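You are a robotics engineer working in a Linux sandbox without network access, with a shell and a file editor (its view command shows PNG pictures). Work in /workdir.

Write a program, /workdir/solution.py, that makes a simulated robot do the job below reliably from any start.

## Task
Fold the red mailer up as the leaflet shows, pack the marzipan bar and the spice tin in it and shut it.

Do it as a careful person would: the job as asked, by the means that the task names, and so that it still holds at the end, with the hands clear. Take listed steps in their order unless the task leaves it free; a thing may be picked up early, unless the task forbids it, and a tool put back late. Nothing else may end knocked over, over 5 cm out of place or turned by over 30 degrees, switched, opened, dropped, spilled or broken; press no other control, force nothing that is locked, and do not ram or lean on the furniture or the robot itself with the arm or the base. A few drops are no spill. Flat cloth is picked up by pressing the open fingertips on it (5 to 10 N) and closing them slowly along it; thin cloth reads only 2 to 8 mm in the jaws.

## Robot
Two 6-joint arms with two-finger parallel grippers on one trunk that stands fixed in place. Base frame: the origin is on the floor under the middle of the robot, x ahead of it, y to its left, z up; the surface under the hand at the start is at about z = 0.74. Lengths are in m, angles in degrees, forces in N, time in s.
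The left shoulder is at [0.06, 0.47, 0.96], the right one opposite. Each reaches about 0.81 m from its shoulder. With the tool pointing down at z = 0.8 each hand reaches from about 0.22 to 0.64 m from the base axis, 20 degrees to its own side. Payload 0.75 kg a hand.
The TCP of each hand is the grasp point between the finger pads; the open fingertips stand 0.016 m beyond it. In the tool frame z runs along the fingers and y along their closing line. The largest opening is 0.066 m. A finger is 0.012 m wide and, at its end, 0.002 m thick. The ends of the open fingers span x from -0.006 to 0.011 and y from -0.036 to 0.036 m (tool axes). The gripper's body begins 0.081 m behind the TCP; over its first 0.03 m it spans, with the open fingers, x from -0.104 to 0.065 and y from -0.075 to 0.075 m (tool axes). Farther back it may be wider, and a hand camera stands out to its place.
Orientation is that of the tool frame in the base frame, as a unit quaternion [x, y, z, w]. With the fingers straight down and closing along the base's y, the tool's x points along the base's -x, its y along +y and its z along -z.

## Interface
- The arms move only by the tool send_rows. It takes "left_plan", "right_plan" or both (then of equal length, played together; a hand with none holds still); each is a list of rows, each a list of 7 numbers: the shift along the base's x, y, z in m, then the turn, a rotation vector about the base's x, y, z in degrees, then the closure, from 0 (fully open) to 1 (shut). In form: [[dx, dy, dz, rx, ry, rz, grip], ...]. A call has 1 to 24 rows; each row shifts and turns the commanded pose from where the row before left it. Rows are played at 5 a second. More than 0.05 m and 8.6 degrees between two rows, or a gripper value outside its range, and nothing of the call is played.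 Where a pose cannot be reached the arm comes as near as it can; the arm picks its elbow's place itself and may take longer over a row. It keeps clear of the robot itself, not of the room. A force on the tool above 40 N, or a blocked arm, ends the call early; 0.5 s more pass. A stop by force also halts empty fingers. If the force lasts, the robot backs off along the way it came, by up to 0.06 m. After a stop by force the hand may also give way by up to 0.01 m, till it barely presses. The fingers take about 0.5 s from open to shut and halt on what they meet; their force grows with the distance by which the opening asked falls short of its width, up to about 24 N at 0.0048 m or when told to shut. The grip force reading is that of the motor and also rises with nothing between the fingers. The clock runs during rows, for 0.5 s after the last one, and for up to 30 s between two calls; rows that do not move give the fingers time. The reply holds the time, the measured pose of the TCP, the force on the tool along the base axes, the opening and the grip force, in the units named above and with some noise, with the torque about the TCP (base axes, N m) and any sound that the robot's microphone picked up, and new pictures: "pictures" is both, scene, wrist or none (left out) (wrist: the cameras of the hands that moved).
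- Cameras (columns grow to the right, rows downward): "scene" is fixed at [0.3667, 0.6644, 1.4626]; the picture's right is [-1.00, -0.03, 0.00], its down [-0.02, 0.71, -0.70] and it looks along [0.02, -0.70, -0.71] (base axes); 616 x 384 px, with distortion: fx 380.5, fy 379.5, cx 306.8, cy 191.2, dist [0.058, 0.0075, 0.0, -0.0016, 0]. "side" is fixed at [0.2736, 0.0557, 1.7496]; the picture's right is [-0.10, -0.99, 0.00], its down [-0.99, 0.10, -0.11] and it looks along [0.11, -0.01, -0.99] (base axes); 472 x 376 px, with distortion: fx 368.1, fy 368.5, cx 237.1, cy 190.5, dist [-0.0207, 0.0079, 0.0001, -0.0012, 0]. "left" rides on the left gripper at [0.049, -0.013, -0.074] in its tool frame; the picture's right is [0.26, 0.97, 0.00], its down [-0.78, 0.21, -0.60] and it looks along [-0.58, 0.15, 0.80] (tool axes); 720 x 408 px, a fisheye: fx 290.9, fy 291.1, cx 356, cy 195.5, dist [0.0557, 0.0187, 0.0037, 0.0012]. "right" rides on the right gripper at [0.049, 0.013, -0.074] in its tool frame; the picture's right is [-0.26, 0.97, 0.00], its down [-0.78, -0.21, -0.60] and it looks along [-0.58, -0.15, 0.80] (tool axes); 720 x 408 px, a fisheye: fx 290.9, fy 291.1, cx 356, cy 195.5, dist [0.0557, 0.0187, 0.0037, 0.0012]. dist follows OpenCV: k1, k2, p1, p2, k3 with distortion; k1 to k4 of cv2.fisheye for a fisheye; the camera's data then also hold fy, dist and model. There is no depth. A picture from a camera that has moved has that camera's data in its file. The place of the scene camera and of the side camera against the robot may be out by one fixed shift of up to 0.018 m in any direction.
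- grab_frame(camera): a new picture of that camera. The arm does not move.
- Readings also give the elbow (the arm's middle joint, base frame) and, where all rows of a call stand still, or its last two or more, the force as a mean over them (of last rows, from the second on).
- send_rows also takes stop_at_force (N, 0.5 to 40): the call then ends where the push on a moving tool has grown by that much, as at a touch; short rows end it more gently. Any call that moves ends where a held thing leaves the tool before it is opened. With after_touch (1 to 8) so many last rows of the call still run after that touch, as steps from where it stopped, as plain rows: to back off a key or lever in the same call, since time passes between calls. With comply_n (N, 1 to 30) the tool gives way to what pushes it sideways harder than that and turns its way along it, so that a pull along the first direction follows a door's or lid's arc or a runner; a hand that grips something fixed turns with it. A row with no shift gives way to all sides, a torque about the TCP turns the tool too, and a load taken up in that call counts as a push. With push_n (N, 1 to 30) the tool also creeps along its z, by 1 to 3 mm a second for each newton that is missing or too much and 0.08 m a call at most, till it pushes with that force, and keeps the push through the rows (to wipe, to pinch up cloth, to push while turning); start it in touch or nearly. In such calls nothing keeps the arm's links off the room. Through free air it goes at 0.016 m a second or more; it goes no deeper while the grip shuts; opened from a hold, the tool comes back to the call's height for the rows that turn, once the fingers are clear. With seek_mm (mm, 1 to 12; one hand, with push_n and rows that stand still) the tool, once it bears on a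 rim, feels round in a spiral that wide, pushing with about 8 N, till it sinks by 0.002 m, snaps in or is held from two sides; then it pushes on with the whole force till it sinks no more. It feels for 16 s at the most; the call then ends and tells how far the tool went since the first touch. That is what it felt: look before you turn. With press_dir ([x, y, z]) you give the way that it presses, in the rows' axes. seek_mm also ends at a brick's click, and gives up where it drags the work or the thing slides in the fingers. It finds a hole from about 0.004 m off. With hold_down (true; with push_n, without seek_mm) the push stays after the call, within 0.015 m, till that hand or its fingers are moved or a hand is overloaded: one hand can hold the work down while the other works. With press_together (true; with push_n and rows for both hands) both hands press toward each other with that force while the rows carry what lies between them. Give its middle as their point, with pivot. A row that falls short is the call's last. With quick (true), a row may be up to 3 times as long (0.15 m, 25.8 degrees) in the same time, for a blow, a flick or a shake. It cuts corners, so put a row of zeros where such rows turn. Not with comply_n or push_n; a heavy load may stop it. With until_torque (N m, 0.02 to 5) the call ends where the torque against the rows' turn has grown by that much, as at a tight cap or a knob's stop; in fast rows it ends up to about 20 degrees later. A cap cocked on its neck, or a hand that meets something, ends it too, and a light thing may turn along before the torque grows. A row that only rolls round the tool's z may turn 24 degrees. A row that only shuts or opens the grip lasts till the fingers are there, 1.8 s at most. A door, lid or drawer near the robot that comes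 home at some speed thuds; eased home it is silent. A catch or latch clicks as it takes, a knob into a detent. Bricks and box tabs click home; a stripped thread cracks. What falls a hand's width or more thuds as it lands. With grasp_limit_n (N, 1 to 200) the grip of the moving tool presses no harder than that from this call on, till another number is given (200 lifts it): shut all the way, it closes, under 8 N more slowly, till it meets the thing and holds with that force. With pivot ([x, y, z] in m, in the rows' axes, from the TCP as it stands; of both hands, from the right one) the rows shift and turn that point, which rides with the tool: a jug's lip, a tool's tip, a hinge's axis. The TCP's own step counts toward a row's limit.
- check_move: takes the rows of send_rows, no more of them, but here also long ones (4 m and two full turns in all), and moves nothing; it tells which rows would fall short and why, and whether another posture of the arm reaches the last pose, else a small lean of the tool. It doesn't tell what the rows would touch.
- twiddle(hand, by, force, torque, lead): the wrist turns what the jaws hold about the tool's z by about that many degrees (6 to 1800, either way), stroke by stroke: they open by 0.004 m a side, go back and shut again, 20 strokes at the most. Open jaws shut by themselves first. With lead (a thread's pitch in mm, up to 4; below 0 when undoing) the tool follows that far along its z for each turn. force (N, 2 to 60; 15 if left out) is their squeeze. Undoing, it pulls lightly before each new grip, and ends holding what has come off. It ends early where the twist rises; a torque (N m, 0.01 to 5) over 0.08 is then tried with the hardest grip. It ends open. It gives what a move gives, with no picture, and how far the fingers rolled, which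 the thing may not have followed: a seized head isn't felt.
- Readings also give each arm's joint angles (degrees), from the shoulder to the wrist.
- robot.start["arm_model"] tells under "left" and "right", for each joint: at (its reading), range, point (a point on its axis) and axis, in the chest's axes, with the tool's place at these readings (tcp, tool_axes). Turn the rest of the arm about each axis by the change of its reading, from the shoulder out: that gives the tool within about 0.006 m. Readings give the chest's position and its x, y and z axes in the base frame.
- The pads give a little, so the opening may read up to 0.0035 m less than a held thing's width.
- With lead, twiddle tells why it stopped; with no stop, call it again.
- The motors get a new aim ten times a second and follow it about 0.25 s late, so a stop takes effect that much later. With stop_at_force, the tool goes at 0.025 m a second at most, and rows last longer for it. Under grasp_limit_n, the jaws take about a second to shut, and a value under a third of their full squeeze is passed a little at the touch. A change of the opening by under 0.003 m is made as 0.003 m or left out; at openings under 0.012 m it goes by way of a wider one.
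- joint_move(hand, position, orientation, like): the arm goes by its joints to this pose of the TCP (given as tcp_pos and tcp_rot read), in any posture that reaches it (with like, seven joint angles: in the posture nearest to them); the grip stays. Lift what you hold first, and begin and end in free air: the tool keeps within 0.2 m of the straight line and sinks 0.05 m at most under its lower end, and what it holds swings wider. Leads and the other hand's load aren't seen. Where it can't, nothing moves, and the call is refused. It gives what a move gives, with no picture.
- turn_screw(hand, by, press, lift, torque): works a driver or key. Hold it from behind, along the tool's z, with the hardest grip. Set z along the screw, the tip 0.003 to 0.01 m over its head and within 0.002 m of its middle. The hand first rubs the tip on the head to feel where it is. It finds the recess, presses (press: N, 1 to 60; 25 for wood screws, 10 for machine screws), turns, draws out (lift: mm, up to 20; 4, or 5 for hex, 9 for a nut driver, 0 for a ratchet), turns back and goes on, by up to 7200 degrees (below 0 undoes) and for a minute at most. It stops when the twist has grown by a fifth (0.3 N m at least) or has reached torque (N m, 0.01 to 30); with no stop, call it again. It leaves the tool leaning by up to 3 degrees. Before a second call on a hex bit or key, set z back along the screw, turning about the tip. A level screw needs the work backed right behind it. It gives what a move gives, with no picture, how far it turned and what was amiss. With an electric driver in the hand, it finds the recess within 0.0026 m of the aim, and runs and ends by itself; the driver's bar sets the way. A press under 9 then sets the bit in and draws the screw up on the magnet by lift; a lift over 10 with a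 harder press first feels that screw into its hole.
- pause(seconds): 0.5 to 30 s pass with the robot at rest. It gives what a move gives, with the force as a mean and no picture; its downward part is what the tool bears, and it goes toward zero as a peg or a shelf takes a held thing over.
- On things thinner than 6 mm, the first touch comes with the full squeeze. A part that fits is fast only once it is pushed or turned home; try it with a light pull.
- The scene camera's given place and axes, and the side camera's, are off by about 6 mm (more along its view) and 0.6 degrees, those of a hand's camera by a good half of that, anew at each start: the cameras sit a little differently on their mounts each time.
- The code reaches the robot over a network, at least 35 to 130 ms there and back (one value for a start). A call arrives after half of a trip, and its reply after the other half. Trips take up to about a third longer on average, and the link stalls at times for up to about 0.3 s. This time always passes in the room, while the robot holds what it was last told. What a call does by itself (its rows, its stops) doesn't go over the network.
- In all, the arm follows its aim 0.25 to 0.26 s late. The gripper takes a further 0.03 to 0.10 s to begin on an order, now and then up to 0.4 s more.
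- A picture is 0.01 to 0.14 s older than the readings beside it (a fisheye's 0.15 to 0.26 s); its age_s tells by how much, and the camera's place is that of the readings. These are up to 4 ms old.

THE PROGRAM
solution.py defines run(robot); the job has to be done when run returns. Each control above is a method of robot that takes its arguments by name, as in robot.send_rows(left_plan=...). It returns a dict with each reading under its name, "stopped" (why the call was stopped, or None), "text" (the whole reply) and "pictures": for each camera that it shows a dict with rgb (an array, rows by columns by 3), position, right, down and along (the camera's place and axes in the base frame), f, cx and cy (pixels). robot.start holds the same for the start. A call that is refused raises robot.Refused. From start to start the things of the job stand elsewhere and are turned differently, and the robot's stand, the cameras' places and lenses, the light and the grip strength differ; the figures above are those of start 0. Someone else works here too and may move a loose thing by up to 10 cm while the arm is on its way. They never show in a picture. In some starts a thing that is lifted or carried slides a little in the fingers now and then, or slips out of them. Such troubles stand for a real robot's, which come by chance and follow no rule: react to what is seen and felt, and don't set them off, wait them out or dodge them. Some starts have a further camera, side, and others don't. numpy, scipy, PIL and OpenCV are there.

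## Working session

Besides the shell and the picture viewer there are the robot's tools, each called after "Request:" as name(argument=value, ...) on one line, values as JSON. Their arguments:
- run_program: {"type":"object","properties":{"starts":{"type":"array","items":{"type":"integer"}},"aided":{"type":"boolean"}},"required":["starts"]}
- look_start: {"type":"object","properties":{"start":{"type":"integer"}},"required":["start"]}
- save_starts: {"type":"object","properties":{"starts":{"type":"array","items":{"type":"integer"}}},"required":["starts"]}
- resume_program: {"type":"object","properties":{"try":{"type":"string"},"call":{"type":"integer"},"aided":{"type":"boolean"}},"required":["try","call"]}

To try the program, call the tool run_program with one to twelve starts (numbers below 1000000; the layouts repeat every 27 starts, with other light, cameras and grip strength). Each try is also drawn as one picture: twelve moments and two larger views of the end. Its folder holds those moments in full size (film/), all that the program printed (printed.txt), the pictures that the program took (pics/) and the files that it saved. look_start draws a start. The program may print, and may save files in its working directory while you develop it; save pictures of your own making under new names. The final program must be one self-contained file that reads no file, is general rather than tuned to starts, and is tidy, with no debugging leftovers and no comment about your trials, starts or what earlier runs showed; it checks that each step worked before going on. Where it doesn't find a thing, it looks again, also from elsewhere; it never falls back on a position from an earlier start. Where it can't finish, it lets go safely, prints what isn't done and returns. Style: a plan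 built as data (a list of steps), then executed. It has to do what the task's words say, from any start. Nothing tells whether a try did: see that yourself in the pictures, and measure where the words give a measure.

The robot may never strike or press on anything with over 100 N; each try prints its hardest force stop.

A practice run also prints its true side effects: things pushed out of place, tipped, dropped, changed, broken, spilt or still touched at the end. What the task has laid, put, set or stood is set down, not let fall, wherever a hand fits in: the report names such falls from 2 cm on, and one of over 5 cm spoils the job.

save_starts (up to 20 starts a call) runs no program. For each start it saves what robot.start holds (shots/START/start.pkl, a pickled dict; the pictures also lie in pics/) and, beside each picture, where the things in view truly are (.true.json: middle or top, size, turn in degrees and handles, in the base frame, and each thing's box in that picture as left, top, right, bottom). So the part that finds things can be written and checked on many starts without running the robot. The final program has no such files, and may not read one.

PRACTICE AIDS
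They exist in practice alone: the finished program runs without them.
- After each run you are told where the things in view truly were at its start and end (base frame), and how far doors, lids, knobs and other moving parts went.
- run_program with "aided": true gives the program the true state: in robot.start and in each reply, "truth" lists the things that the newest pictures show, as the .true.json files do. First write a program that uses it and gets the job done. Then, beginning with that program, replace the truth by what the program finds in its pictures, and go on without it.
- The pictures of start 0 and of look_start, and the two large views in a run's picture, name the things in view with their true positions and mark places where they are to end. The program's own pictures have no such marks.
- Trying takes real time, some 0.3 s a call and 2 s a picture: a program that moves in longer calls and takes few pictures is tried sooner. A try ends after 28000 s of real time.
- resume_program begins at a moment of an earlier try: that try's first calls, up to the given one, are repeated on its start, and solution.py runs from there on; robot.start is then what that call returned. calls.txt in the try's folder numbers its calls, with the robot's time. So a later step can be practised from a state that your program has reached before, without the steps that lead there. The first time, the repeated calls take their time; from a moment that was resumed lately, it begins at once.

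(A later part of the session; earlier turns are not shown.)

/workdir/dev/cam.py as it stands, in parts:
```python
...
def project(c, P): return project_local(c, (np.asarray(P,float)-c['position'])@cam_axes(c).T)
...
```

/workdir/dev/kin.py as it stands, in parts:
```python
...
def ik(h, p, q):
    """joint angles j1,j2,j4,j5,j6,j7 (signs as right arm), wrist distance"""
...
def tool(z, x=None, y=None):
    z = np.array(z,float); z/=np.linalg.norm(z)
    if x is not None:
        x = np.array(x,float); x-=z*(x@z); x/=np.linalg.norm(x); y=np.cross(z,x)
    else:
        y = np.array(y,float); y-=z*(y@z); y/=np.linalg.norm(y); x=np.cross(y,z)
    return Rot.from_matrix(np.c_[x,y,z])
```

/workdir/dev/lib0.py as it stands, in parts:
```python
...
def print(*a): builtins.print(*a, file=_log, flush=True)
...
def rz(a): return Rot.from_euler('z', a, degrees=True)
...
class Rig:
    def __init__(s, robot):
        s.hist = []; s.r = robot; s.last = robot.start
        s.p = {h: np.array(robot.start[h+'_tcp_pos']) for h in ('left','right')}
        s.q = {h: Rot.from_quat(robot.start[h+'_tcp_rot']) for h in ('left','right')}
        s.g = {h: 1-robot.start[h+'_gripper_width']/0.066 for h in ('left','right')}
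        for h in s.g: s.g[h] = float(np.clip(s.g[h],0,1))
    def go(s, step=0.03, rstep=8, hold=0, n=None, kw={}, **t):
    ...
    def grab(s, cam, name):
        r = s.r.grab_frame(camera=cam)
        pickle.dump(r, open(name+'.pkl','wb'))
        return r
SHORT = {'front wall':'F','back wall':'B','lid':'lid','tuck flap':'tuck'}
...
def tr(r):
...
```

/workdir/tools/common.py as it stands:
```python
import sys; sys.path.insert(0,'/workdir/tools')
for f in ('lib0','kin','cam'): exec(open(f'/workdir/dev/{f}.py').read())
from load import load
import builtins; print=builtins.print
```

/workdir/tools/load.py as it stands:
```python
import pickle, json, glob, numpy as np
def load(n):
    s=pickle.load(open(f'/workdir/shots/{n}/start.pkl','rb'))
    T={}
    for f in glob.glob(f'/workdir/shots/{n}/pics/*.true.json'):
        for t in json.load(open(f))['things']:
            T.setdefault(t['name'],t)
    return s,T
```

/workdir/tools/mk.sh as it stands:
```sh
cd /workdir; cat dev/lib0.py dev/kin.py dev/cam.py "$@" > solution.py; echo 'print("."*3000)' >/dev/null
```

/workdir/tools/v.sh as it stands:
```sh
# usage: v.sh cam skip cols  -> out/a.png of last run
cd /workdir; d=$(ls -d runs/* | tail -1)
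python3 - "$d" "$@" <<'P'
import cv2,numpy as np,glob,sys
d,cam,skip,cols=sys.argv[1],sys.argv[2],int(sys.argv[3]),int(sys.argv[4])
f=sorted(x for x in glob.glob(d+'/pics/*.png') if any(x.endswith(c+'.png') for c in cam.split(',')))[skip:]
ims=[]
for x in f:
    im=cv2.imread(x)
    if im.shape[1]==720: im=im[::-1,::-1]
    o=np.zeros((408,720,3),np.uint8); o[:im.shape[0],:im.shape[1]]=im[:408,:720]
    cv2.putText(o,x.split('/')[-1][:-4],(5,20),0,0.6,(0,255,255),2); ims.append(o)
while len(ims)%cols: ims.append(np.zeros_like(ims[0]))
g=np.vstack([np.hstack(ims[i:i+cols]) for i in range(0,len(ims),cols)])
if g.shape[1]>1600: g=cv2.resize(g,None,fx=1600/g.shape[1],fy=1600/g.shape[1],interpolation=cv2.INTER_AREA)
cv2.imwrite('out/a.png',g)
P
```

Request:
run_program(starts=[5,6,20])

```text
start 5: the program ran to its end; ended at 34 s after 19 calls; force stops 0; side effects: none; picture: runs/008_start5/film.png
truly, at the start (base frame, m): red mailer middle [0.318, -0.026, 0.741], turned -97.0 degrees; marzipan bar middle [0.429, 0.366, 0.749], turned -18.0 degrees; red mailer inside top [0.322, -0.026, 0.743], turned -97.0 degrees; spice tin middle [0.493, -0.297, 0.749], turned 163.0 degrees; red mailer left wall top middle [0.337, 0.138, 0.741], turned to 0.0 degrees (shut 90.0, open 0.0); red mailer left outer wall middle [0.333, 0.103, 0.741], turned to -0.0 degrees (shut 90.0, open 0.0); red mailer left inner wall middle [0.341, 0.172, 0.741], turned to 0.0 degrees (shut 90.0, open 0.0); red mailer left front ear middle [0.246, 0.104, 0.741], turned to -0.0 degrees (shut 90.0, open 0.0); red mailer left back ear middle [0.418, 0.083, 0.741], turned to 0.0 degrees (shut 90.0, open 0.0); red mailer front wall middle [0.231, -0.015, 0.741], turned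 to 0.0 degrees (shut 90.0, open 0.0); red mailer back wall middle [0.405, -0.036, 0.741], turned to -0.0 degrees (shut 90.0, open 0.0); red mailer left lid wing middle [0.504, 0.063, 0.741], turned to 0.0 degrees (shut 90.0, open 0.0); red mailer right outer wall middle [0.302, -0.155, 0.741], turned to -0.0 degrees (shut 90.0, open 0.0); red mailer right wall top middle [0.298, -0.189, 0.741], turned to 0.0 degrees (shut 90.0, open 0.0); red mailer right inner wall middle [0.294, -0.223, 0.741], turned to 0.0 degrees (shut 90.0, open 0.0); red mailer right back ear middle [0.389, -0.155, 0.741], turned to 0.0 degrees (shut 90.0, open 0.0)
truly, at the end (base frame, m): red mailer middle [0.318, -0.026, 0.741], turned -97.0 degrees; marzipan bar middle [0.429, 0.366, 0.749], turned -18.0 degrees; red mailer inside top [0.322, -0.026, 0.743], turned -97.0 degrees; spice tin middle [0.493, -0.297, 0.749], turned 163.0 degrees; red mailer right outer wall middle [0.302, -0.155, 0.741], turned to -0.0 degrees (shut 90.0, open 0.0); red mailer right wall top middle [0.298, -0.189, 0.741], turned to 0.0 degrees (shut 90.0, open 0.0); red mailer right front ear middle [0.217, -0.134, 0.741], turned to -0.0 degrees (shut 90.0, open 0.0); red mailer left inner wall middle [0.341, 0.172, 0.741], turned to 0.0 degrees (shut 90.0, open 0.0); red mailer right inner wall middle [0.294, -0.223, 0.741], turned to 0.0 degrees (shut 90.0, open 0.0); red mailer left wall top middle [0.337, 0.138, 0.741], turned to 0.0 degrees (shut 90.0, open 0.0); red mailer right back ear middle [0.389, -0.155, 0.741], turned to 0.0 degrees (shut 90.0, open 0.0); red mailer front wall middle [0.231, -0.015, 0.741], turned to 0.0 degrees (shut 90.0, open 0.0); red mailer left outer wall middle [0.333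, 0.103, 0.741], turned to -0.0 degrees (shut 90.0, open 0.0); red mailer left front ear middle [0.246, 0.104, 0.741], turned to -0.0 degrees (shut 90.0, open 0.0); red mailer back wall middle [0.405, -0.036, 0.741], turned to -0.0 degrees (shut 90.0, open 0.0); red mailer left back ear middle [0.418, 0.083, 0.741], turned to 0.0 degrees (shut 90.0, open 0.0)
truly, parts that move: red mailer left wall top turns from 90 (shut) to 0 (open) degrees: 0 at the start, 0 to 0 on the way, 0 at the end; red mailer left outer wall turns from 90 (shut) to 0 (open) degrees: -0 at the start, -0 to -0 on the way, -0 at the end; red mailer left inner wall turns from 90 (shut) to 0 (open) degrees: 0 at the start, 0 to 0 on the way, 0 at the end; red mailer left front ear turns from 90 (shut) to 0 (open) degrees: -0 at the start, -0 to -0 on the way, -0 at the end; red mailer left back ear turns from 90 (shut) to 0 (open) degrees: 0 at the start, 0 to 0 on the way, 0 at the end; red mailer front wall turns from 90 (shut) to 0 (open) degrees: 0 at the start, 0 to 0 on the way, 0 at the end; red mailer back wall turns from 90 (shut) to 0 (open) degrees: -0 at the start, -0 to -0 on the way, -0 at the end; red mailer left lid wing turns from 90 (shut) to 0 (open) degrees: 0 at the start, 0 to 0 on the way, 0 at the end

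start 6: the program ran to its end; ended at 35 s after 19 calls; force stops 0; side effects: none; picture: runs/008_start6/film.png
truly, at the start (base frame, m): red mailer middle [0.335, 0.011, 0.741], turned -84.0 degrees; marzipan bar middle [0.344, 0.32, 0.749], turned -40.0 degrees; red mailer inside top [0.339, 0.011, 0.743], turned -84.0 degrees; spice tin middle [0.406, -0.344, 0.749], turned -148.0 degrees; red mailer left outer wall middle [0.322, 0.14, 0.741], turned to -0.0 degrees (shut 90.0, open 0.0); red mailer right outer wall middle [0.348, -0.119, 0.741], turned to -0.0 degrees (shut 90.0, open 0.0); red mailer right wall top middle [0.351, -0.153, 0.741], turned to 0.0 degrees (shut 90.0, open 0.0); red mailer left wall top middle [0.318, 0.175, 0.741], turned to 0.0 degrees (shut 90.0, open 0.0); red mailer right inner wall middle [0.355, -0.187, 0.741], turned to 0.0 degrees (shut 90.0, open 0.0); red mailer left back ear middle [0.409, 0.139, 0.741], turned to 0.0 degrees (shut 90.0, open 0.0); red mailer right front ear middle [0.261, -0.117, 0.741], turned to -0.0 degrees (shut 90.0, open 0.0); red mailer left front ear middle [0.237, 0.121, 0.741], turned to -0.0 degrees (shut 90.0, open 0.0); red mailer left inner wall middle [0.315, 0.209, 0.741], turned to 0.0 degrees (shut 90.0, open 0.0); red mailer right back ear middle [0.433, -0.1, 0.741], turned to 0.0 degrees (shut 90.0, open 0.0); red mailer back wall middle [0.423, 0.02, 0.741], turned to -0.0 degrees (shut 90.0, open 0.0); red mailer front wall middle [0.247, 0.002, 0.741], turned to 0.0 degrees (shut 90.0, open 0.0)
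truly, at the end (base frame, m): red mailer middle [0.335, 0.011, 0.741], turned -84.0 degrees; marzipan bar middle [0.344, 0.32, 0.749], turned -40.0 degrees; red mailer inside top [0.339, 0.011, 0.743], turned -84.0 degrees; spice tin middle [0.406, -0.344, 0.749], turned -148.0 degrees; red mailer right front ear middle [0.261, -0.117, 0.741], turned to -0.0 degrees (shut 90.0, open 0.0); red mailer right outer wall middle [0.348, -0.119, 0.741], turned to -0.0 degrees (shut 90.0, open 0.0); red mailer right wall top middle [0.351, -0.153, 0.741], turned to 0.0 degrees (shut 90.0, open 0.0); red mailer left inner wall middle [0.315, 0.209, 0.741], turned to 0.0 degrees (shut 90.0, open 0.0); red mailer left wall top middle [0.318, 0.175, 0.741], turned to 0.0 degrees (shut 90.0, open 0.0); red mailer right inner wall middle [0.355, -0.187, 0.741], turned to 0.0 degrees (shut 90.0, open 0.0); red mailer left outer wall middle [0.322, 0.14, 0.741], turned to -0.0 degrees (shut 90.0, open 0.0); red mailer front wall middle [0.247, 0.002, 0.741], turned to 0.0 degrees (shut 90.0, open 0.0); red mailer left back ear middle [0.409, 0.139, 0.741], turned to 0.0 degrees (shut 90.0, open 0.0); red mailer left front ear middle [0.237, 0.121, 0.741], turned to -0.0 degrees (shut 90.0, open 0.0); red mailer right back ear middle [0.433, -0.1, 0.741], turned to 0.0 degrees (shut 90.0, open 0.0); red mailer back wall middle [0.423, 0.02, 0.741], turned to -0.0 degrees (shut 90.0, open 0.0)
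truly, parts that move: red mailer left outer wall turns from 90 (shut) to 0 (open) degrees: -0 at the start, -0 to -0 on the way, -0 at the end; red mailer right outer wall turns from 90 (shut) to 0 (open) degrees: -0 at the start, -0 to -0 on the way, -0 at the end; red mailer right wall top turns from 90 (shut) to 0 (open) degrees: 0 at the start, 0 to 0 on the way, 0 at the end; red mailer left wall top turns from 90 (shut) to 0 (open) degrees: 0 at the start, 0 to 0 on the way, 0 at the end; red mailer right inner wall turns from 90 (shut) to 0 (open) degrees: 0 at the start, 0 to 0 on the way, 0 at the end; red mailer left back ear turns from 90 (shut) to 0 (open) degrees: 0 at the start, 0 to 0 on the way, 0 at the end; red mailer right front ear turns from 90 (shut) to 0 (open) degrees: -0 at the start, -0 to -0 on the way, -0 at the end; red mailer left front ear turns from 90 (shut) to 0 (open) degrees: -0 at the start, -0 to -0 on the way, -0 at the end

start 20: the program ran to its end; ended at 34 s after 19 calls; force stops 0; side effects: none; picture: runs/008_start20/film.png
truly, at the start (base frame, m): red mailer middle [0.353, 0.016, 0.741], turned -94.0 degrees; marzipan bar middle [0.4, 0.388, 0.749], turned -38.0 degrees; red mailer inside top [0.357, 0.016, 0.743], turned -94.0 degrees; spice tin middle [0.433, -0.27, 0.749], turned -153.0 degrees; red mailer right back ear middle [0.43, -0.11, 0.741], turned to 0.0 degrees (shut 90.0, open 0.0); red mailer right outer wall middle [0.343, -0.113, 0.741], turned to -0.0 degrees (shut 90.0, open 0.0); red mailer right wall top middle [0.341, -0.148, 0.741], turned to 0.0 degrees (shut 90.0, open 0.0); red mailer right inner wall middle [0.338, -0.182, 0.741], turned to 0.0 degrees (shut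 90.0, open 0.0); red mailer right lid wing middle [0.519, -0.107, 0.741], turned to 0.0 degrees (shut 90.0, open 0.0); red mailer right front ear middle [0.258, -0.097, 0.741], turned to -0.0 degrees (shut 90.0, open 0.0); red mailer back wall middle [0.441, 0.01, 0.741], turned to -0.0 degrees (shut 90.0, open 0.0); red mailer lid middle [0.527, 0.003, 0.741], turned to -0.0 degrees (shut 90.0, open 0.0); red mailer front wall middle [0.265, 0.023, 0.741], turned to 0.0 degrees (shut 90.0, open 0.0); red mailer left outer wall middle [0.362, 0.146, 0.741], turned to -0.0 degrees (shut 90.0, open 0.0); red mailer left front ear middle [0.275, 0.142, 0.741], turned to -0.0 degrees (shut 90.0, open 0.0); red mailer left wall top middle [0.365, 0.181, 0.741], turned to 0.0 degrees (shut 90.0, open 0.0)
truly, at the end (base frame, m): red mailer middle [0.353, 0.016, 0.741], turned -94.0 degrees; marzipan bar middle [0.4, 0.388, 0.749], turned -38.0 degrees; red mailer inside top [0.357, 0.016, 0.743], turned -94.0 degrees; spice tin middle [0.433, -0.27, 0.749], turned -153.0 degrees; red mailer right front ear middle [0.258, -0.097, 0.741], turned to -0.0 degrees (shut 90.0, open 0.0); red mailer right outer wall middle [0.343, -0.113, 0.741], turned to -0.0 degrees (shut 90.0, open 0.0); red mailer right wall top middle [0.341, -0.148, 0.741], turned to 0.0 degrees (shut 90.0, open 0.0); red mailer right inner wall middle [0.338, -0.182, 0.741], turned to 0.0 degrees (shut 90.0, open 0.0); red mailer left wall top middle [0.365, 0.181, 0.741], turned to 0.0 degrees (shut 90.0, open 0.0); red mailer left inner wall middle [0.367, 0.215, 0.741], turned to 0.0 degrees (shut 90.0, open 0.0); red mailer left outer wall middle [0.362, 0.146, 0.741], turned to -0.0 degrees (shut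 90.0, open 0.0); red mailer left front ear middle [0.275, 0.142, 0.741], turned to -0.0 degrees (shut 90.0, open 0.0); red mailer right back ear middle [0.43, -0.11, 0.741], turned to 0.0 degrees (shut 90.0, open 0.0); red mailer front wall middle [0.265, 0.023, 0.741], turned to 0.0 degrees (shut 90.0, open 0.0); red mailer left back ear middle [0.448, 0.13, 0.741], turned to 0.0 degrees (shut 90.0, open 0.0); red mailer back wall middle [0.441, 0.01, 0.741], turned to -0.0 degrees (shut 90.0, open 0.0)
truly, parts that move: red mailer right back ear turns from 90 (shut) to 0 (open) degrees: 0 at the start, 0 to 0 on the way, 0 at the end; red mailer right outer wall turns from 90 (shut) to 0 (open) degrees: -0 at the start, -0 to -0 on the way, -0 at the end; red mailer right wall top turns from 90 (shut) to 0 (open) degrees: 0 at the start, 0 to 0 on the way, 0 at the end; red mailer right inner wall turns from 90 (shut) to 0 (open) degrees: 0 at the start, 0 to 0 on the way, 0 at the end; red mailer right lid wing turns from 90 (shut) to 0 (open) degrees: 0 at the start, 0 to 0 on the way, 0 at the end; red mailer right front ear turns from 90 (shut) to 0 (open) degrees: -0 at the start, -0 to -0 on the way, -0 at the end; red mailer back wall turns from 90 (shut) to 0 (open) degrees: -0 at the start, -0 to -0 on the way, -0 at the end; red mailer lid turns from 90 (shut) to 0 (open) degrees: -0 at the start, -0 to -0 on the way, -0 at the end
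```

```bash
cd /workdir; for d in $(ls -d runs/* | tail -3); do echo $d; tail -1 $d/log.txt; tail -1 $d/calls.txt; grep STOP $d/log.txt; done
```

```text
runs/008_start20
91.73398542404175 1798216496.5464072
19 33.8 s send_rows
runs/008_start5
92.82859134674072 1798216496.7734585
19 34.4 s send_rows
runs/008_start6
94.69830846786499 1798216494.4559898
19 34.5 s send_rows
```

```bash
cd /workdir; cat > /tmp/t.py <<'E'
exec(open('/workdir/tools/common.py').read())
np.set_printoptions(precision=2, suppress=True, linewidth=200, formatter={'float':lambda x:'%6.2f'%x})
for n in (5,):
  H=pickle.load(open(f'runs/008_start{n}/hist.pkl','rb'))
  for h in ('left',):
    prev=None
    for c,r in H:
        jc,_=ik(h,c[h][0],Rot.from_quat(c[h][1])); q=Rot.from_quat(r[h+'_tcp_rot']); j,_=ik(h,np.array(r[h+'_tcp_pos']),q)
        if prev is None: prev=j
        print('v',(j-prev).round(0).astype(int),'\tlag',jc-j,'e',(np.array(r[h+'_tcp_pos'])-c[h][0])*1000,(q*Rot.from_quat(c[h][1]).inv()).as_rotvec(degrees=True))
        prev=j
E
python3 /tmp/t.py
```

```text
v [0 0 0 0 0 0] 	lag [  0.06  -0.84   0.59   0.00  -0.88   0.18] e [ -0.40  -0.20  -2.70] [  0.80   0.80   0.11]
v [ 21   6  27 -84 -33 107] 	lag [ -0.13   0.86  -0.27   0.19  -0.37   0.35] e [ -0.27  -0.04   5.59] [ -0.65  -0.08   0.29]
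v [-1  0  1  1 -1 -1] 	lag [ -0.34   0.58  -0.22   0.43  -0.58   0.18] e [  0.46   0.51   4.38] [ -0.80   0.17   0.48]
v [-13   5 -28  85   4 -34] 	lag [ -0.61   0.44  -0.51   2.28  -0.40  -1.89] e [ -3.05   2.47   0.24] [ -0.74   1.24   0.01]
v [ 0  4 -2 -1 -1  5] 	lag [ -0.39   0.35  -0.27   1.95  -1.02  -2.04] e [ -4.11   2.04   0.32] [ -0.20   1.38  -0.48]
v [  4   0   5 -54  25  -5] 	lag [ -0.22  -0.10  -0.24   0.35  -0.08  -0.16] e [  0.00   1.06  -0.96] [ -0.11   0.41   0.28]
v [ 1 -2  5 -7 -2  5] 	lag [ -0.05  -0.77  -0.26   0.12  -0.22   0.36] e [ -2.20   1.23  -5.98] [  0.55   1.33   0.20]
v [  1  10 -29  45  16 -58] 	lag [ -0.06   0.77  -1.28   0.43   0.74  -0.12] e [ -2.92   0.80   0.48] [ -0.41  -0.02   0.29]
v [ 1  0  1  0 -1 -1] 	lag [  0.04  -0.62  -0.39   0.04   0.16   0.05] e [ -2.24   0.79  -6.60] [  0.41   0.76   0.06]
v [ -4  -4   6   0 -14  -1] 	lag [ -0.35  -1.13  -0.09   0.53  -0.21  -0.01] e [ -1.20   2.21  -9.41] [  0.35   1.47   0.50]
v [ 1  1 -2 -2  2  5] 	lag [  0.09   0.58  -1.08  -0.05   0.49   0.55] e [ -3.12   1.50  -0.58] [  0.18   0.13   0.57]
v [-20 -13  27  15 -27   5] 	lag [ -0.55  -0.60  -0.14   1.49  -0.26  -1.37] e [ -1.06   2.61  -5.29] [  0.23   1.28   0.10]
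v [ 1  0  3 -9 -3  7] 	lag [ -0.13   0.13  -0.22   0.48  -0.07  -0.38] e [ -0.86   0.93  -0.00] [ -0.10   0.29   0.06]
v [ 14  -3  12 -59  -5 102] 	lag [ -0.54  -0.07   0.83  -1.55  -1.38   1.44] e [  1.83  -0.32   2.91] [ -0.26   0.67  -0.40]
v [ 5  0  2 -3  3  7] 	lag [ -0.53  -1.12   0.72  -0.97  -1.25   1.15] e [  0.46   0.51  -4.11] [  0.05   1.56  -0.15]
v [  3  26 -57  39  43 -74] 	lag [ -0.31   0.16  -0.84   1.15   0.20  -0.39] e [ -1.65   0.41  -0.55] [ -0.81   0.77   0.48]
v [ -2   4 -10   1   7  -3] 	lag [ -0.62   0.08  -0.82   0.88   0.26  -0.21] e [  0.85   3.02  -1.57] [ -0.54   0.77   0.80]
v [  0 -35  67 -22 -41  29] 	lag [ -0.52  -0.79   0.38   0.09  -1.06   0.07] e [  0.12   0.94  -2.30] [ -0.10   1.26   0.03]
v [  4   1   2 -11   2  12] 	lag [ -0.26   0.19   0.33   0.55  -0.59  -0.36] e [  2.21  -1.39   4.10] [ -0.84  -0.18   0.07]
```

```bash
cd /workdir
cat > /tmp/t.py <<'E'
exec(open('/workdir/tools/common.py').read())
H=pickle.load(open(f'runs/008_start20/hist.pkl','rb'))
s,T=load(20); c=np.array(T['red mailer']['centre']); Y=rz(T['red mailer']['yaw']+90)
ims=[]
for k in (3,5,7,15):
  for h in ('left','right'):
    r=H[k][1]['pictures'][h]
    y,x=np.meshgrid(np.linspace(0.26,-0.26,390),np.linspace(0.32,-0.16,360))
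    P=c+Y.apply(np.stack([x,y,0*x+0.002],-1).reshape(-1,3)).reshape(360,390,3)
    uv=project(r,P).astype(np.float32)
    im=cv2.remap(r['rgb'],uv[...,0],uv[...,1],cv2.INTER_LINEAR)
    def px(a,b): return (int((0.26-b)/0.52*389),int((0.32-a)/0.48*359))
    cv2.rectangle(im,px(0.0565,0.098),px(-0.0565,-0.098),(255,255,0))
    cv2.rectangle(im,px(0.0565,0.23),px(-0.0565,-0.23),(255,255,0))
    cv2.rectangle(im,px(0.285,0.087),px(-0.119,-0.087),(255,255,0))
    ims.append(im)
cv2.imwrite('out/a.png',np.vstack([np.hstack(ims[0::2]),np.hstack(ims[1::2])])[:,:,::-1])
E
python3 /tmp/t.py
```

```text
(no output)
```

View /workdir/out/a.png

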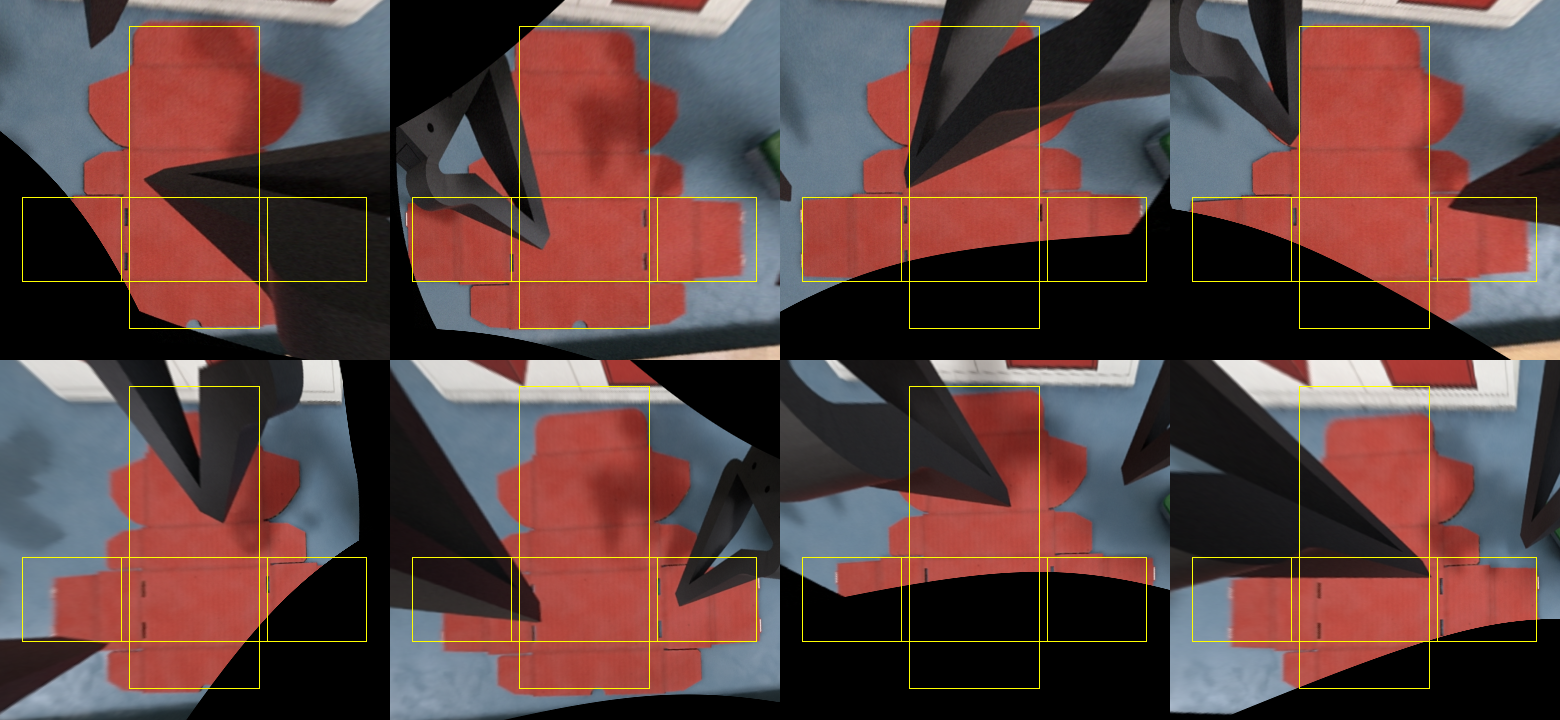

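```bash
cd /workdir; cat > dev/e6.py <<'E'
def run(robot):
    R = Rig(robot)
    m=[t for t in robot.start['truth'] if t['name']=='red mailer'][0]
    c=np.array(m['centre'][:2]+[0.74]); Y=rz(m['yaw']+90)
    els={318:(35,),353:(55,),335:(85,)}[round(c[0]*1000)]
    e=np.radians(65); qR = Y*tool([0,np.cos(e),-np.sin(e)], y=[0,1,0])
    def tcp(tip,q,y=0): return c+Y.apply(tip)-q.apply([0.003,y,0.016])
    def pos(h): return np.array(R.last[h+'_tcp_pos'])
    def ang(r): return {SHORT[t['name'][11:]]:t['now'] for t in r['truth'] if 'now' in t}
    def rel(h,d,g=None,**k):
        r=R.go(**{h:(R.p[h]+Y.apply(d)/1000,None,g)},**k); a=ang(r)
        print('    tip',((Y.inv().apply(pos(h)+Rot.from_quat(r[h+'_tcp_rot']).apply([0.003,0.034,0.016])-c))*1000).round(1),tr(r)[:28],[a.get(x) for x in ('Lo','Lt','Li')]); return r
    for el in els:
        e=np.radians(el); qL = Y*tool([0,-np.cos(e),-np.sin(e)], y=[0,1,0])
        R.go(right=(tcp([0,-0.01,0.04],qR),qR,1), left=(tcp([0,0.243,0.04],qL,0.034),qL,0))
        R.go(right=(tcp([0,-0.01,-0.008],qR),qR,1), left=(tcp([0,0.243,0.008],qL,0.034),qL,0), n=4, hold=1)
        R.grab('left','l0')
        for i in range(10):
            z=pos('left')[2]; rel('left',[0,0,-3])
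            if z-pos('left')[2]<0.0012: break
        rel('left',[0,0,5])
        for i in range(10):
            p=pos('left'); rel('left',[0,-4,0])
            if i>1 and np.linalg.norm(p-pos('left'))<0.002: break
        R.grab('left','l1')
        for i in range(9): r=rel('left',[0,-0.7,3])
        R.grab('left','l2')
        for i in range(5): r=rel('left',[0,-4,1])
        R.grab('left','l3')
E
sh tools/mk.sh dev/e6.py
```

```text
(no output)
```

Request:
run_program(starts=[5,20], aided=true)

```text
start 5: the program ran to its end; ended at 27 s after 33 calls; force stops 0; side effects: none; picture: runs/009_start5/film.png
truly, at the start (base frame, m): red mailer middle [0.318, -0.026, 0.741], turned -97.0 degrees; marzipan bar middle [0.429, 0.366, 0.749], turned -18.0 degrees; red mailer inside top [0.322, -0.026, 0.743], turned -97.0 degrees; spice tin middle [0.493, -0.297, 0.749], turned 163.0 degrees; red mailer left wall top middle [0.337, 0.138, 0.741], turned to 0.0 degrees (shut 90.0, open 0.0); red mailer left outer wall middle [0.333, 0.103, 0.741], turned to -0.0 degrees (shut 90.0, open 0.0); red mailer left inner wall middle [0.341, 0.172, 0.741], turned to 0.0 degrees (shut 90.0, open 0.0); red mailer left front ear middle [0.246, 0.104, 0.741], turned to -0.0 degrees (shut 90.0, open 0.0); red mailer left back ear middle [0.418, 0.083, 0.741], turned to 0.0 degrees (shut 90.0, open 0.0); red mailer front wall middle [0.231, -0.015, 0.741], turned to 0.0 degrees (shut 90.0, open 0.0); red mailer back wall middle [0.405, -0.036, 0.741], turned to -0.0 degrees (shut 90.0, open 0.0); red mailer left lid wing middle [0.504, 0.063, 0.741], turned to 0.0 degrees (shut 90.0, open 0.0); red mailer right outer wall middle [0.302, -0.155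, 0.741], turned to -0.0 degrees (shut 90.0, open 0.0); red mailer right wall top middle [0.298, -0.189, 0.741], turned to 0.0 degrees (shut 90.0, open 0.0); red mailer right inner wall middle [0.294, -0.223, 0.741], turned to 0.0 degrees (shut 90.0, open 0.0); red mailer right back ear middle [0.389, -0.155, 0.741], turned to 0.0 degrees (shut 90.0, open 0.0)
truly, at the end (base frame, m): red mailer middle [0.322, -0.026, 0.741], turned -98.0 degrees; marzipan bar middle [0.429, 0.366, 0.749], turned -18.0 degrees; red mailer inside top [0.326, -0.026, 0.743], turned -98.0 degrees; spice tin middle [0.493, -0.297, 0.749], turned 163.0 degrees; red mailer left inner wall middle [0.349, 0.171, 0.742], turned to -0.0 degrees (shut 90.0, open 0.0); red mailer left wall top middle [0.345, 0.137, 0.742], turned to 0.2 degrees (shut 90.0, open 0.0); red mailer front wall middle [0.235, -0.014, 0.742], turned to 0.3 degrees (shut 90.0, open 0.0); red mailer back wall middle [0.409, -0.038, 0.742], turned to 0.0 degrees (shut 90.0, open 0.0); red mailer left outer wall middle [0.34, 0.103, 0.742], turned to 0.3 degrees (shut 90.0, open 0.0); red mailer right outer wall middle [0.304, -0.155, 0.742], turned to 0.2 degrees (shut 90.0, open 0.0); red mailer right front ear middle [0.219, -0.133, 0.742], turned to 0.2 degrees (shut 90.0, open 0.0); red mailer right back ear middle [0.391, -0.157, 0.742], turned to 0.2 degrees (shut 90.0, open 0.0); red mailer left back ear middle [0.424, 0.081, 0.742], turned to 0.0 degrees (shut 90.0, open 0.0); red mailer left front ear middle [0.252, 0.105, 0.742], turned to 0.0 degrees (shut 90.0, open 0.0); red mailer right wall top middle [0.299, -0.189, 0.742], turned to -0.1 degrees (shut 90.0, open 0.0); red mailer lid middle [0.494, -0.05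, 0.742], turned to -0.0 degrees (shut 90.0, open 0.0)
truly, parts that move: red mailer left wall top turns from 90 (shut) to 0 (open) degrees: 0 at the start, 0 to 5.7 on the way, 0.2 at the end; red mailer left outer wall turns from 90 (shut) to 0 (open) degrees: -0 at the start, -0.1 to 0.3 on the way, 0.3 at the end; red mailer left inner wall turns from 90 (shut) to 0 (open) degrees: 0 at the start, 0 to 9.1 on the way, -0 at the end; red mailer left front ear turns from 90 (shut) to 0 (open) degrees: -0 at the start, -0 to -0 on the way, 0 at the end; red mailer left back ear turns from 90 (shut) to 0 (open) degrees: 0 at the start, 0 to 0 on the way, 0 at the end; red mailer front wall turns from 90 (shut) to 0 (open) degrees: 0 at the start, 0 to 0.3 on the way, 0.3 at the end; red mailer back wall turns from 90 (shut) to 0 (open) degrees: -0 at the start, -0 to 0.1 on the way, 0 at the end; red mailer left lid wing turns from 90 (shut) to 0 (open) degrees: 0 at the start, 0 to 0 on the way, 0 at the end

start 20: the program ran to its end; ended at 25 s after 32 calls; force stops 0; side effects: gift mailer is still touched; picture: runs/009_start20/film.png
truly, at the start (base frame, m): red mailer middle [0.353, 0.016, 0.741], turned -94.0 degrees; marzipan bar middle [0.4, 0.388, 0.749], turned -38.0 degrees; red mailer inside top [0.357, 0.016, 0.743], turned -94.0 degrees; spice tin middle [0.433, -0.27, 0.749], turned -153.0 degrees; red mailer right back ear middle [0.43, -0.11, 0.741], turned to 0.0 degrees (shut 90.0, open 0.0); red mailer right outer wall middle [0.343, -0.113, 0.741], turned to -0.0 degrees (shut 90.0, open 0.0); red mailer right wall top middle [0.341, -0.148, 0.741], turned to 0.0 degrees (shut 90.0, open 0.0); red mailer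 right inner wall middle [0.338, -0.182, 0.741], turned to 0.0 degrees (shut 90.0, open 0.0); red mailer right lid wing middle [0.519, -0.107, 0.741], turned to 0.0 degrees (shut 90.0, open 0.0); red mailer right front ear middle [0.258, -0.097, 0.741], turned to -0.0 degrees (shut 90.0, open 0.0); red mailer back wall middle [0.441, 0.01, 0.741], turned to -0.0 degrees (shut 90.0, open 0.0); red mailer lid middle [0.527, 0.003, 0.741], turned to -0.0 degrees (shut 90.0, open 0.0); red mailer front wall middle [0.265, 0.023, 0.741], turned to 0.0 degrees (shut 90.0, open 0.0); red mailer left outer wall middle [0.362, 0.146, 0.741], turned to -0.0 degrees (shut 90.0, open 0.0); red mailer left front ear middle [0.275, 0.142, 0.741], turned to -0.0 degrees (shut 90.0, open 0.0); red mailer left wall top middle [0.365, 0.181, 0.741], turned to 0.0 degrees (shut 90.0, open 0.0)
truly, at the end (base frame, m): red mailer middle [0.354, 0.017, 0.741], turned -94.0 degrees; marzipan bar middle [0.4, 0.388, 0.749], turned -38.0 degrees; red mailer inside top [0.358, 0.017, 0.743], turned -94.0 degrees; spice tin middle [0.433, -0.27, 0.749], turned -153.0 degrees; red mailer left wall top middle [0.366, 0.182, 0.742], turned to 0.8 degrees (shut 90.0, open 0.0); red mailer left inner wall middle [0.368, 0.216, 0.743], turned to 0.9 degrees (shut 90.0, open 0.0); red mailer left outer wall middle [0.363, 0.147, 0.742], turned to 0.0 degrees (shut 90.0, open 0.0); red mailer back wall middle [0.441, 0.011, 0.741], turned to 0.0 degrees (shut 90.0, open 0.0); red mailer front wall middle [0.266, 0.024, 0.742], turned to 0.0 degrees (shut 90.0, open 0.0); red mailer right outer wall middle [0.344, -0.112, 0.741], turned to 0.0 degrees (shut 90.0, open 0.0); red mailer left front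 ear middle [0.276, 0.143, 0.742], turned to 0.0 degrees (shut 90.0, open 0.0); red mailer left back ear middle [0.449, 0.13, 0.741], turned to 0.0 degrees (shut 90.0, open 0.0); red mailer right back ear middle [0.431, -0.109, 0.741], turned to 0.0 degrees (shut 90.0, open 0.0); red mailer right front ear middle [0.258, -0.096, 0.742], turned to 0.0 degrees (shut 90.0, open 0.0); red mailer right wall top middle [0.341, -0.147, 0.742], turned to -0.0 degrees (shut 90.0, open 0.0); red mailer lid middle [0.528, 0.004, 0.741], turned to -0.0 degrees (shut 90.0, open 0.0)
truly, parts that move: red mailer right back ear turns from 90 (shut) to 0 (open) degrees: 0 at the start, 0 to 0 on the way, 0 at the end; red mailer right outer wall turns from 90 (shut) to 0 (open) degrees: -0 at the start, -0 to -0 on the way, 0 at the end; red mailer right wall top turns from 90 (shut) to 0 (open) degrees: 0 at the start, 0 to 0 on the way, -0 at the end; red mailer right inner wall turns from 90 (shut) to 0 (open) degrees: 0 at the start, 0 to 0 on the way, 0 at the end; red mailer right lid wing turns from 90 (shut) to 0 (open) degrees: 0 at the start, 0 to 0 on the way, 0 at the end; red mailer right front ear turns from 90 (shut) to 0 (open) degrees: -0 at the start, -0 to -0 on the way, 0 at the end; red mailer back wall turns from 90 (shut) to 0 (open) degrees: -0 at the start, -0 to -0 on the way, 0 at the end; red mailer lid turns from 90 (shut) to 0 (open) degrees: -0 at the start, -0 to -0 on the way, -0 at the end
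```

```bash
cd /workdir; for d in $(ls -d runs/* | tail -2); do echo $d; python3 - $d <<'E'
import sys,re
L=open(sys.argv[1]+'/log.txt').read().split('\n')
for i,l in enumerate(L):
    if l.startswith('    tip'): print(re.sub(r'\s+',' ',l), re.search(r'F \[.*?\]',L[i-1]).group(0))
    elif l.startswith('r ') or 'STOP' in l: print(l)
E
done; sh tools/v.sh left 1 2
```

```text
runs/009_start20
r cmd [355.  -1. 795.] err [-1.3  0.7  6.5] rot [-0.2 -0.4 -0.2] F [0.9, 1.7, 4.2] w 0.0
r cmd [355.  -1. 747.] err [-0.9  1.   9.2] rot [ 0.4 -0.5  0. ] F [-0.9, -1.0, 8.4] w 0.0
 tip [ -2.2 243.2 11. ] [0.353, 0.017, 0.741] -94.0 [0.0, -0.0, -0.0] F [-1.6, 1.7, 4.4]
 tip [ -2.8 243.6 7.5] [0.353, 0.017, 0.741] -94.0 [0.0, -0.0, -0.0] F [-2.3, 1.6, 5.1]
 tip [ -3.2 244. 3.2] [0.353, 0.017, 0.741] -94.0 [0.0, -0.0, -0.0] F [-5.5, 1.6, 4.5]
 tip [ -3.6 244.8 0. ] [0.353, 0.017, 0.741] -94.0 [0.0, -0.0, -0.0] F [-7.1, 2.0, 4.7]
 tip [ -3.1 244.5 -0.8] [0.353, 0.017, 0.741] -94.0 [0.0, -0.0, -0.0] F [-5.7, 3.9, 10.4]
 tip [ -3.1 244.6 -0.8] [0.353, 0.017, 0.741] -94.0 [0.0, -0.0, -0.0] F [-4.7, 0.4, 0.1]
 tip [ -3.1 244.4 -0.7] [0.353, 0.017, 0.741] -94.0 [0.0, -0.0, -0.0] F [-3.6, 3.5, 0.8]
 tip [ -5.7 238.2 -0.4] [0.353, 0.017, 0.741] -94.0 [0.0, -0.0, -0.0] F [-3.2, 3.0, 2.2]
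 tip [ -4.9 235.1 0.3] [0.353, 0.017, 0.741] -94.0 [0.0, -0.0, -0.0] F [-4.1, 3.3, 2.3]
 tip [ -2.2 234.9 0.7] [0.353, 0.017, 0.741] -94.0 [0.0, -0.0, -0.0] F [-5.1, 6.6, 4.3]
 tip [ -0.3 234.9 0.6] [0.353, 0.017, 0.741] -94.0 [0.0, -0.0, -0.0] F [-5.8, 7.4, 5.6]
 tip [ 1.3 234.9 -0.3] [0.353, 0.017, 0.741] -94.0 [0.0, -0.0, -0.0] F [-6.9, 11.8, 5.5]
 tip [ 1.3 234.8 -0.4] [0.353, 0.017, 0.741] -94.0 [0.0, -0.0, -0.0] F [-3.4, 9.6, 0.7]
 tip [ 0.1 234.5 -0.3] [0.353, 0.017, 0.741] -94.0 [0.0, -0.0, -0.0] F [-1.6, 7.5, -3.3]
 tip [ -0. 234.6 -0.1] [0.353, 0.017, 0.741] -94.0 [0.1, -0.0, 0.0] F [-1.1, 8.0, -7.2]
 tip [ 0.2 234.6 2.1] [0.353, 0.017, 0.741] -94.0 [0.9, 0.3, 0.2] F [4.6, 6.8, -8.0]
 tip [ 0.3 234.3 4.8] [0.353, 0.017, 0.741] -94.0 [0.9, 1.4, 1.3] F [1.7, 6.9, -9.0]
 tip [ 0.1 233.9 8.9] [0.354, 0.017, 0.741] -94.0 [0.9, 3.1, 3.1] F [1.9, 8.2, -8.0]
 tip [ -8.8 217. 13.3] [0.354, 0.017, 0.741] -94.0 [0.0, 0.9, 0.9] F [-0.1, -0.5, -7.1]
 tip [ -8.2 216.8 17.2] [0.354, 0.017, 0.741] -94.0 [0.0, 0.9, 0.9] F [0.7, 0.3, -9.4]
 tip [ -7.7 216.3 19.1] [0.354, 0.017, 0.741] -94.0 [0.0, 0.9, 0.9] F [-0.8, -0.3, -8.4]
 tip [ -7.5 212.3 20.3] [0.354, 0.017, 0.741] -94.0 [0.0, 0.8, 0.9] F [-0.6, 1.2, -6.1]
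 tip [ -7.5 208.2 21.9] [0.354, 0.017, 0.741] -94.0 [0.0, 0.8, 0.9] F [-1.3, 1.3, -4.6]
 tip [ -6.8 203.6 23.3] [0.354, 0.017, 0.741] -94.0 [0.0, 0.8, 0.9] F [-1.1, 1.8, -4.4]
 tip [ -8. 199.2 24.1] [0.354, 0.017, 0.741] -94.0 [0.0, 0.8, 0.9] F [-0.5, 1.2, -4.7]
 tip [ -7.8 196. 25.3] [0.354, 0.017, 0.741] -94.0 [0.0, 0.8, 0.9] F [-2.1, 0.8, -5.3]
runs/009_start5
r cmd [319. -43. 795.] err [-0.2 -3.3  3.4] rot [ 0.1 -0.6 -0.3] F [1.2, 1.7, 3.6] w 0.0
r cmd [319. -43. 747.] err [ 1.3 -0.4 14.2] rot [ 1.1 -1.  -0.5] F [-6.3, -10.8, 23.0] w 0.0
 tip [ -5.7 242.7 9.7] [0.32, -0.022, 0.741] -97.0 [0.0, 0.0, 0.0] F [-4.2, 3.1, 4.8]
 tip [ -5.7 242.5 7.1] [0.32, -0.021, 0.741] -97.0 [0.0, 0.0, 0.0] F [-5.4, 2.3, 5.2]
 tip [ -5.3 242.8 5.3] [0.32, -0.021, 0.741] -97.0 [0.0, 0.0, 0.0] F [-7.1, 3.6, 9.1]
 tip [ -5.1 243. 4.9] [0.32, -0.021, 0.741] -97.0 [0.0, 0.0, 0.0] F [-7.9, 6.2, 15.6]
 tip [ -5.2 243. 4.9] [0.32, -0.021, 0.741] -97.0 [0.0, 0.0, 0.0] F [-2.1, 2.3, 4.5]
 tip [ -5.2 242.8 5. ] [0.32, -0.021, 0.741] -97.0 [0.0, 0.0, 0.0] F [-2.9, 6.2, 6.6]
 tip [ -5.1 242.7 5. ] [0.32, -0.021, 0.741] -97.0 [0.0, 0.0, 0.0] F [-4.1, 11.3, 8.5]
 tip [ -3. 240.9 5.4] [0.32, -0.021, 0.741] -97.0 [0.0, 0.0, 0.0] F [-4.4, 4.6, -0.6]
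 tip [ 0.5 236.3 5.4] [0.32, -0.021, 0.741] -97.0 [0.0, -0.0, 0.0] F [-3.1, 8.5, 5.9]
 tip [ 3.8 236.4 5.4] [0.32, -0.021, 0.741] -97.0 [0.0, -0.0, 0.0] F [-4.0, 11.2, 6.4]
 tip [ 6.4 236.5 5.3] [0.32, -0.021, 0.741] -97.0 [0.0, -0.0, 0.0] F [-2.7, 13.2, 9.1]
 tip [ 9. 236.7 5.4] [0.32, -0.021, 0.741] -97.0 [0.0, -0.0, 0.0] F [-4.0, 16.3, 9.8]
 tip [ 9.5 236.6 5.3] [0.32, -0.021, 0.741] -97.0 [0.0, -0.0, 0.0] F [-5.2, 21.4, 12.5]
 tip [ 9.7 236.5 5.3] [0.32, -0.021, 0.741] -97.0 [0.0, -0.0, 0.0] F [-2.3, 19.9, 8.8]
 tip [ 9.7 236.6 5.3] [0.32, -0.021, 0.741] -97.0 [0.1, -0.0, 0.0] F [-0.4, 18.1, 3.1]
 tip [ 9.8 236.7 5.3] [0.32, -0.021, 0.741] -97.0 [0.1, 0.0, 0.0] F [0.0, 17.1, -1.0]
 tip [ 9.7 236.7 5.4] [0.32, -0.021, 0.741] -97.0 [0.1, 0.0, 0.0] F [3.0, 15.7, -6.1]
 tip [ 9.8 236.5 7.7] [0.32, -0.021, 0.741] -97.0 [0.1, 0.8, 1.0] F [5.1, 15.8, -10.1]
 tip [ 9.7 236.3 9.6] [0.32, -0.021, 0.741] -97.0 [0.0, 1.7, 2.1] F [5.3, 17.1, -8.9]
 tip [ 10.2 235.9 13.3] [0.32, -0.021, 0.741] -97.0 [-0.0, 2.8, 3.7] F [5.8, 16.1, -8.3]
 tip [ 10.8 235.2 17.2] [0.32, -0.021, 0.741] -97.0 [-0.0, 4.2, 5.6] F [4.8, 16.7, -7.6]
 tip [ 11.3 234.4 21. ] [0.321, -0.021, 0.741] -97.0 [-0.0, 5.7, 7.6] F [6.2, 16.9, -6.6]
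 tip [ 11.4 234.3 21.3] [0.321, -0.021, 0.741] -97.0 [-0.0, 5.7, 7.9] F [4.5, 21.3, -3.8]
 tip [ 11.7 234.3 21.1] [0.321, -0.021, 0.741] -97.0 [-0.0, 5.5, 7.9] F [2.7, 24.0, -2.2]
 tip [ 12. 234. 20.9] [0.321, -0.022, 0.741] -97.0 [-0.1, 5.1, 8.2] F [0.2, 26.2, -2.2]
 tip [ 14.9 232. 22.7] [0.322, -0.024, 0.741] -98.0 [-0.0, 5.7, 9.1] F [0.7, 26.0, -2.2]
 tip [ 15.1 228.1 23.9] [0.322, -0.026, 0.741] -98.0 [0.3, 0.2, -0.0] F [1.4, 1.2, -0.1]
```

```bash
cd /workdir
cat > tools/state.py <<'E'
import sys,pickle,numpy as np
run,call=sys.argv[1],int(sys.argv[2])
t=[float(l.split()[1]) for l in open(run+'/calls.txt') if l.split()[0]==str(call)][0]
H=pickle.load(open(run+'/hist.pkl','rb'))
c=[c for c,r in H if r['time_s']<=t+0.06][-1]
open('/workdir/dev/state.py','w').write('STATE='+repr({h:(v[0].tolist(),v[1].tolist(),v[2]) for h,v in c.items()})+'''
def resume(R):
    for h,(p,q,g) in STATE.items(): R.p[h]=np.array(p); R.q[h]=Rot.from_quat(q); R.g[h]=g
''')
print(t,c)
E
python3 - <<'E'
s=open('dev/lib0.py').read()
a=s.index("        s.p = {h"); b=s.index("    def go(")
s=s[:a]+"""        s.p, s.q, s.g = {}, {}, {}
        if 'left_tcp_pos' in robot.start:
            for h in ('left','right'):
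                s.p[h] = np.array(robot.start[h+'_tcp_pos']); s.q[h] = Rot.from_quat(robot.start[h+'_tcp_rot']); s.g[h] = float(np.clip(1-robot.start[h+'_gripper_width']/0.066,0,1))
"""+s[b:]
open('dev/lib0.py','w').write(s)
E
sed -n 24,28p runs/009_start5/calls.txt; python3 tools/state.py runs/009_start5 26
cat > dev/e7.py <<'E'
def run(robot):
    R = Rig(robot); resume(R)
    c=np.array([0.318,-0.026,0.74]); Y=rz(-7); qL=R.q['left']; off=np.array([0.003,0.034,0.016])
    def pos(h): return np.array(R.last[h+'_tcp_pos'])
    def ang(r): return {SHORT[t['name'][11:]]:t['now'] for t in r['truth'] if 'now' in t}
    def rep(r,tag=''):
        a=ang(r); print('    tip',tag,((Y.inv().apply(pos('left')+Rot.from_quat(r['left_tcp_rot']).apply(off)-c))*1000).round(1),tr(r)[:28],[a.get(x) for x in ('Lo','Lt','Li')]); return a
    def to(tip,g=None,q=None,tag='',**k):
        q=R.q['left'] if q is None else q
        return rep(R.go(left=(c+Y.apply(np.array(tip)/1000)-q.apply(off),q,g),**k),tag)
    t0=Y.inv().apply(R.p['left']+qL.apply(off)-c)*1000; print('cmd tip',t0)
    H=np.array([171.,5.]); x=t0[0]
    for th,r in ((24,53),(32,55),(40,57),(48,58),(56,59),(64,60)):
        a=to([x+4,H[0]+r*np.cos(np.radians(th)),H[1]+5+r*np.sin(np.radians(th))],n=2,tag=str(th))
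    R.grab('left','l0')
    to([x,H[0]+85*np.cos(np.radians(th)),H[1]+5+85*np.sin(np.radians(th))],n=3,tag='release')
    for i in range(3): rep(robot.pause(seconds=1.5),'wait')
    to([0,255,50],n=3); to([0,250,8],n=3)
    R.grab('left','l1')
    to([0,200,8],n=5,tag='under')
    R.grab('left','l2')
E
sh tools/mk.sh dev/state.py dev/e7.py; cat > tools/tips.py <<'E'
import sys,re,glob
for d in sorted(glob.glob('/workdir/runs/*'))[-int(sys.argv[1]):]:
    print(d); L=open(d+'/log.txt').read().split('\n')
    for i,l in enumerate(L):
        if l.startswith('    tip'):
            m=re.search(r'F \[.*',L[i-1]); print(re.sub(r'\s+',' ',l), m.group(0) if m else '')
        elif l[:2] not in ('l ','r '): print(l)
E
```

```text
24 20.4 s send_rows
25 21.2 s send_rows
26 21.9 s send_rows
27 22.1 s grab_frame
28 22.9 s send_rows
21.9 {'left': (array([0.34514492, 0.17046109, 0.80502839]), array([ 0.05415072,  0.88535638, -0.46088736, -0.02818908]), 0), 'right': (array([ 0.31893488, -0.04300256,  0.74650092]), array([0.05960145, 0.97447502, 0.21603591, 0.01321332]), 1)}
```

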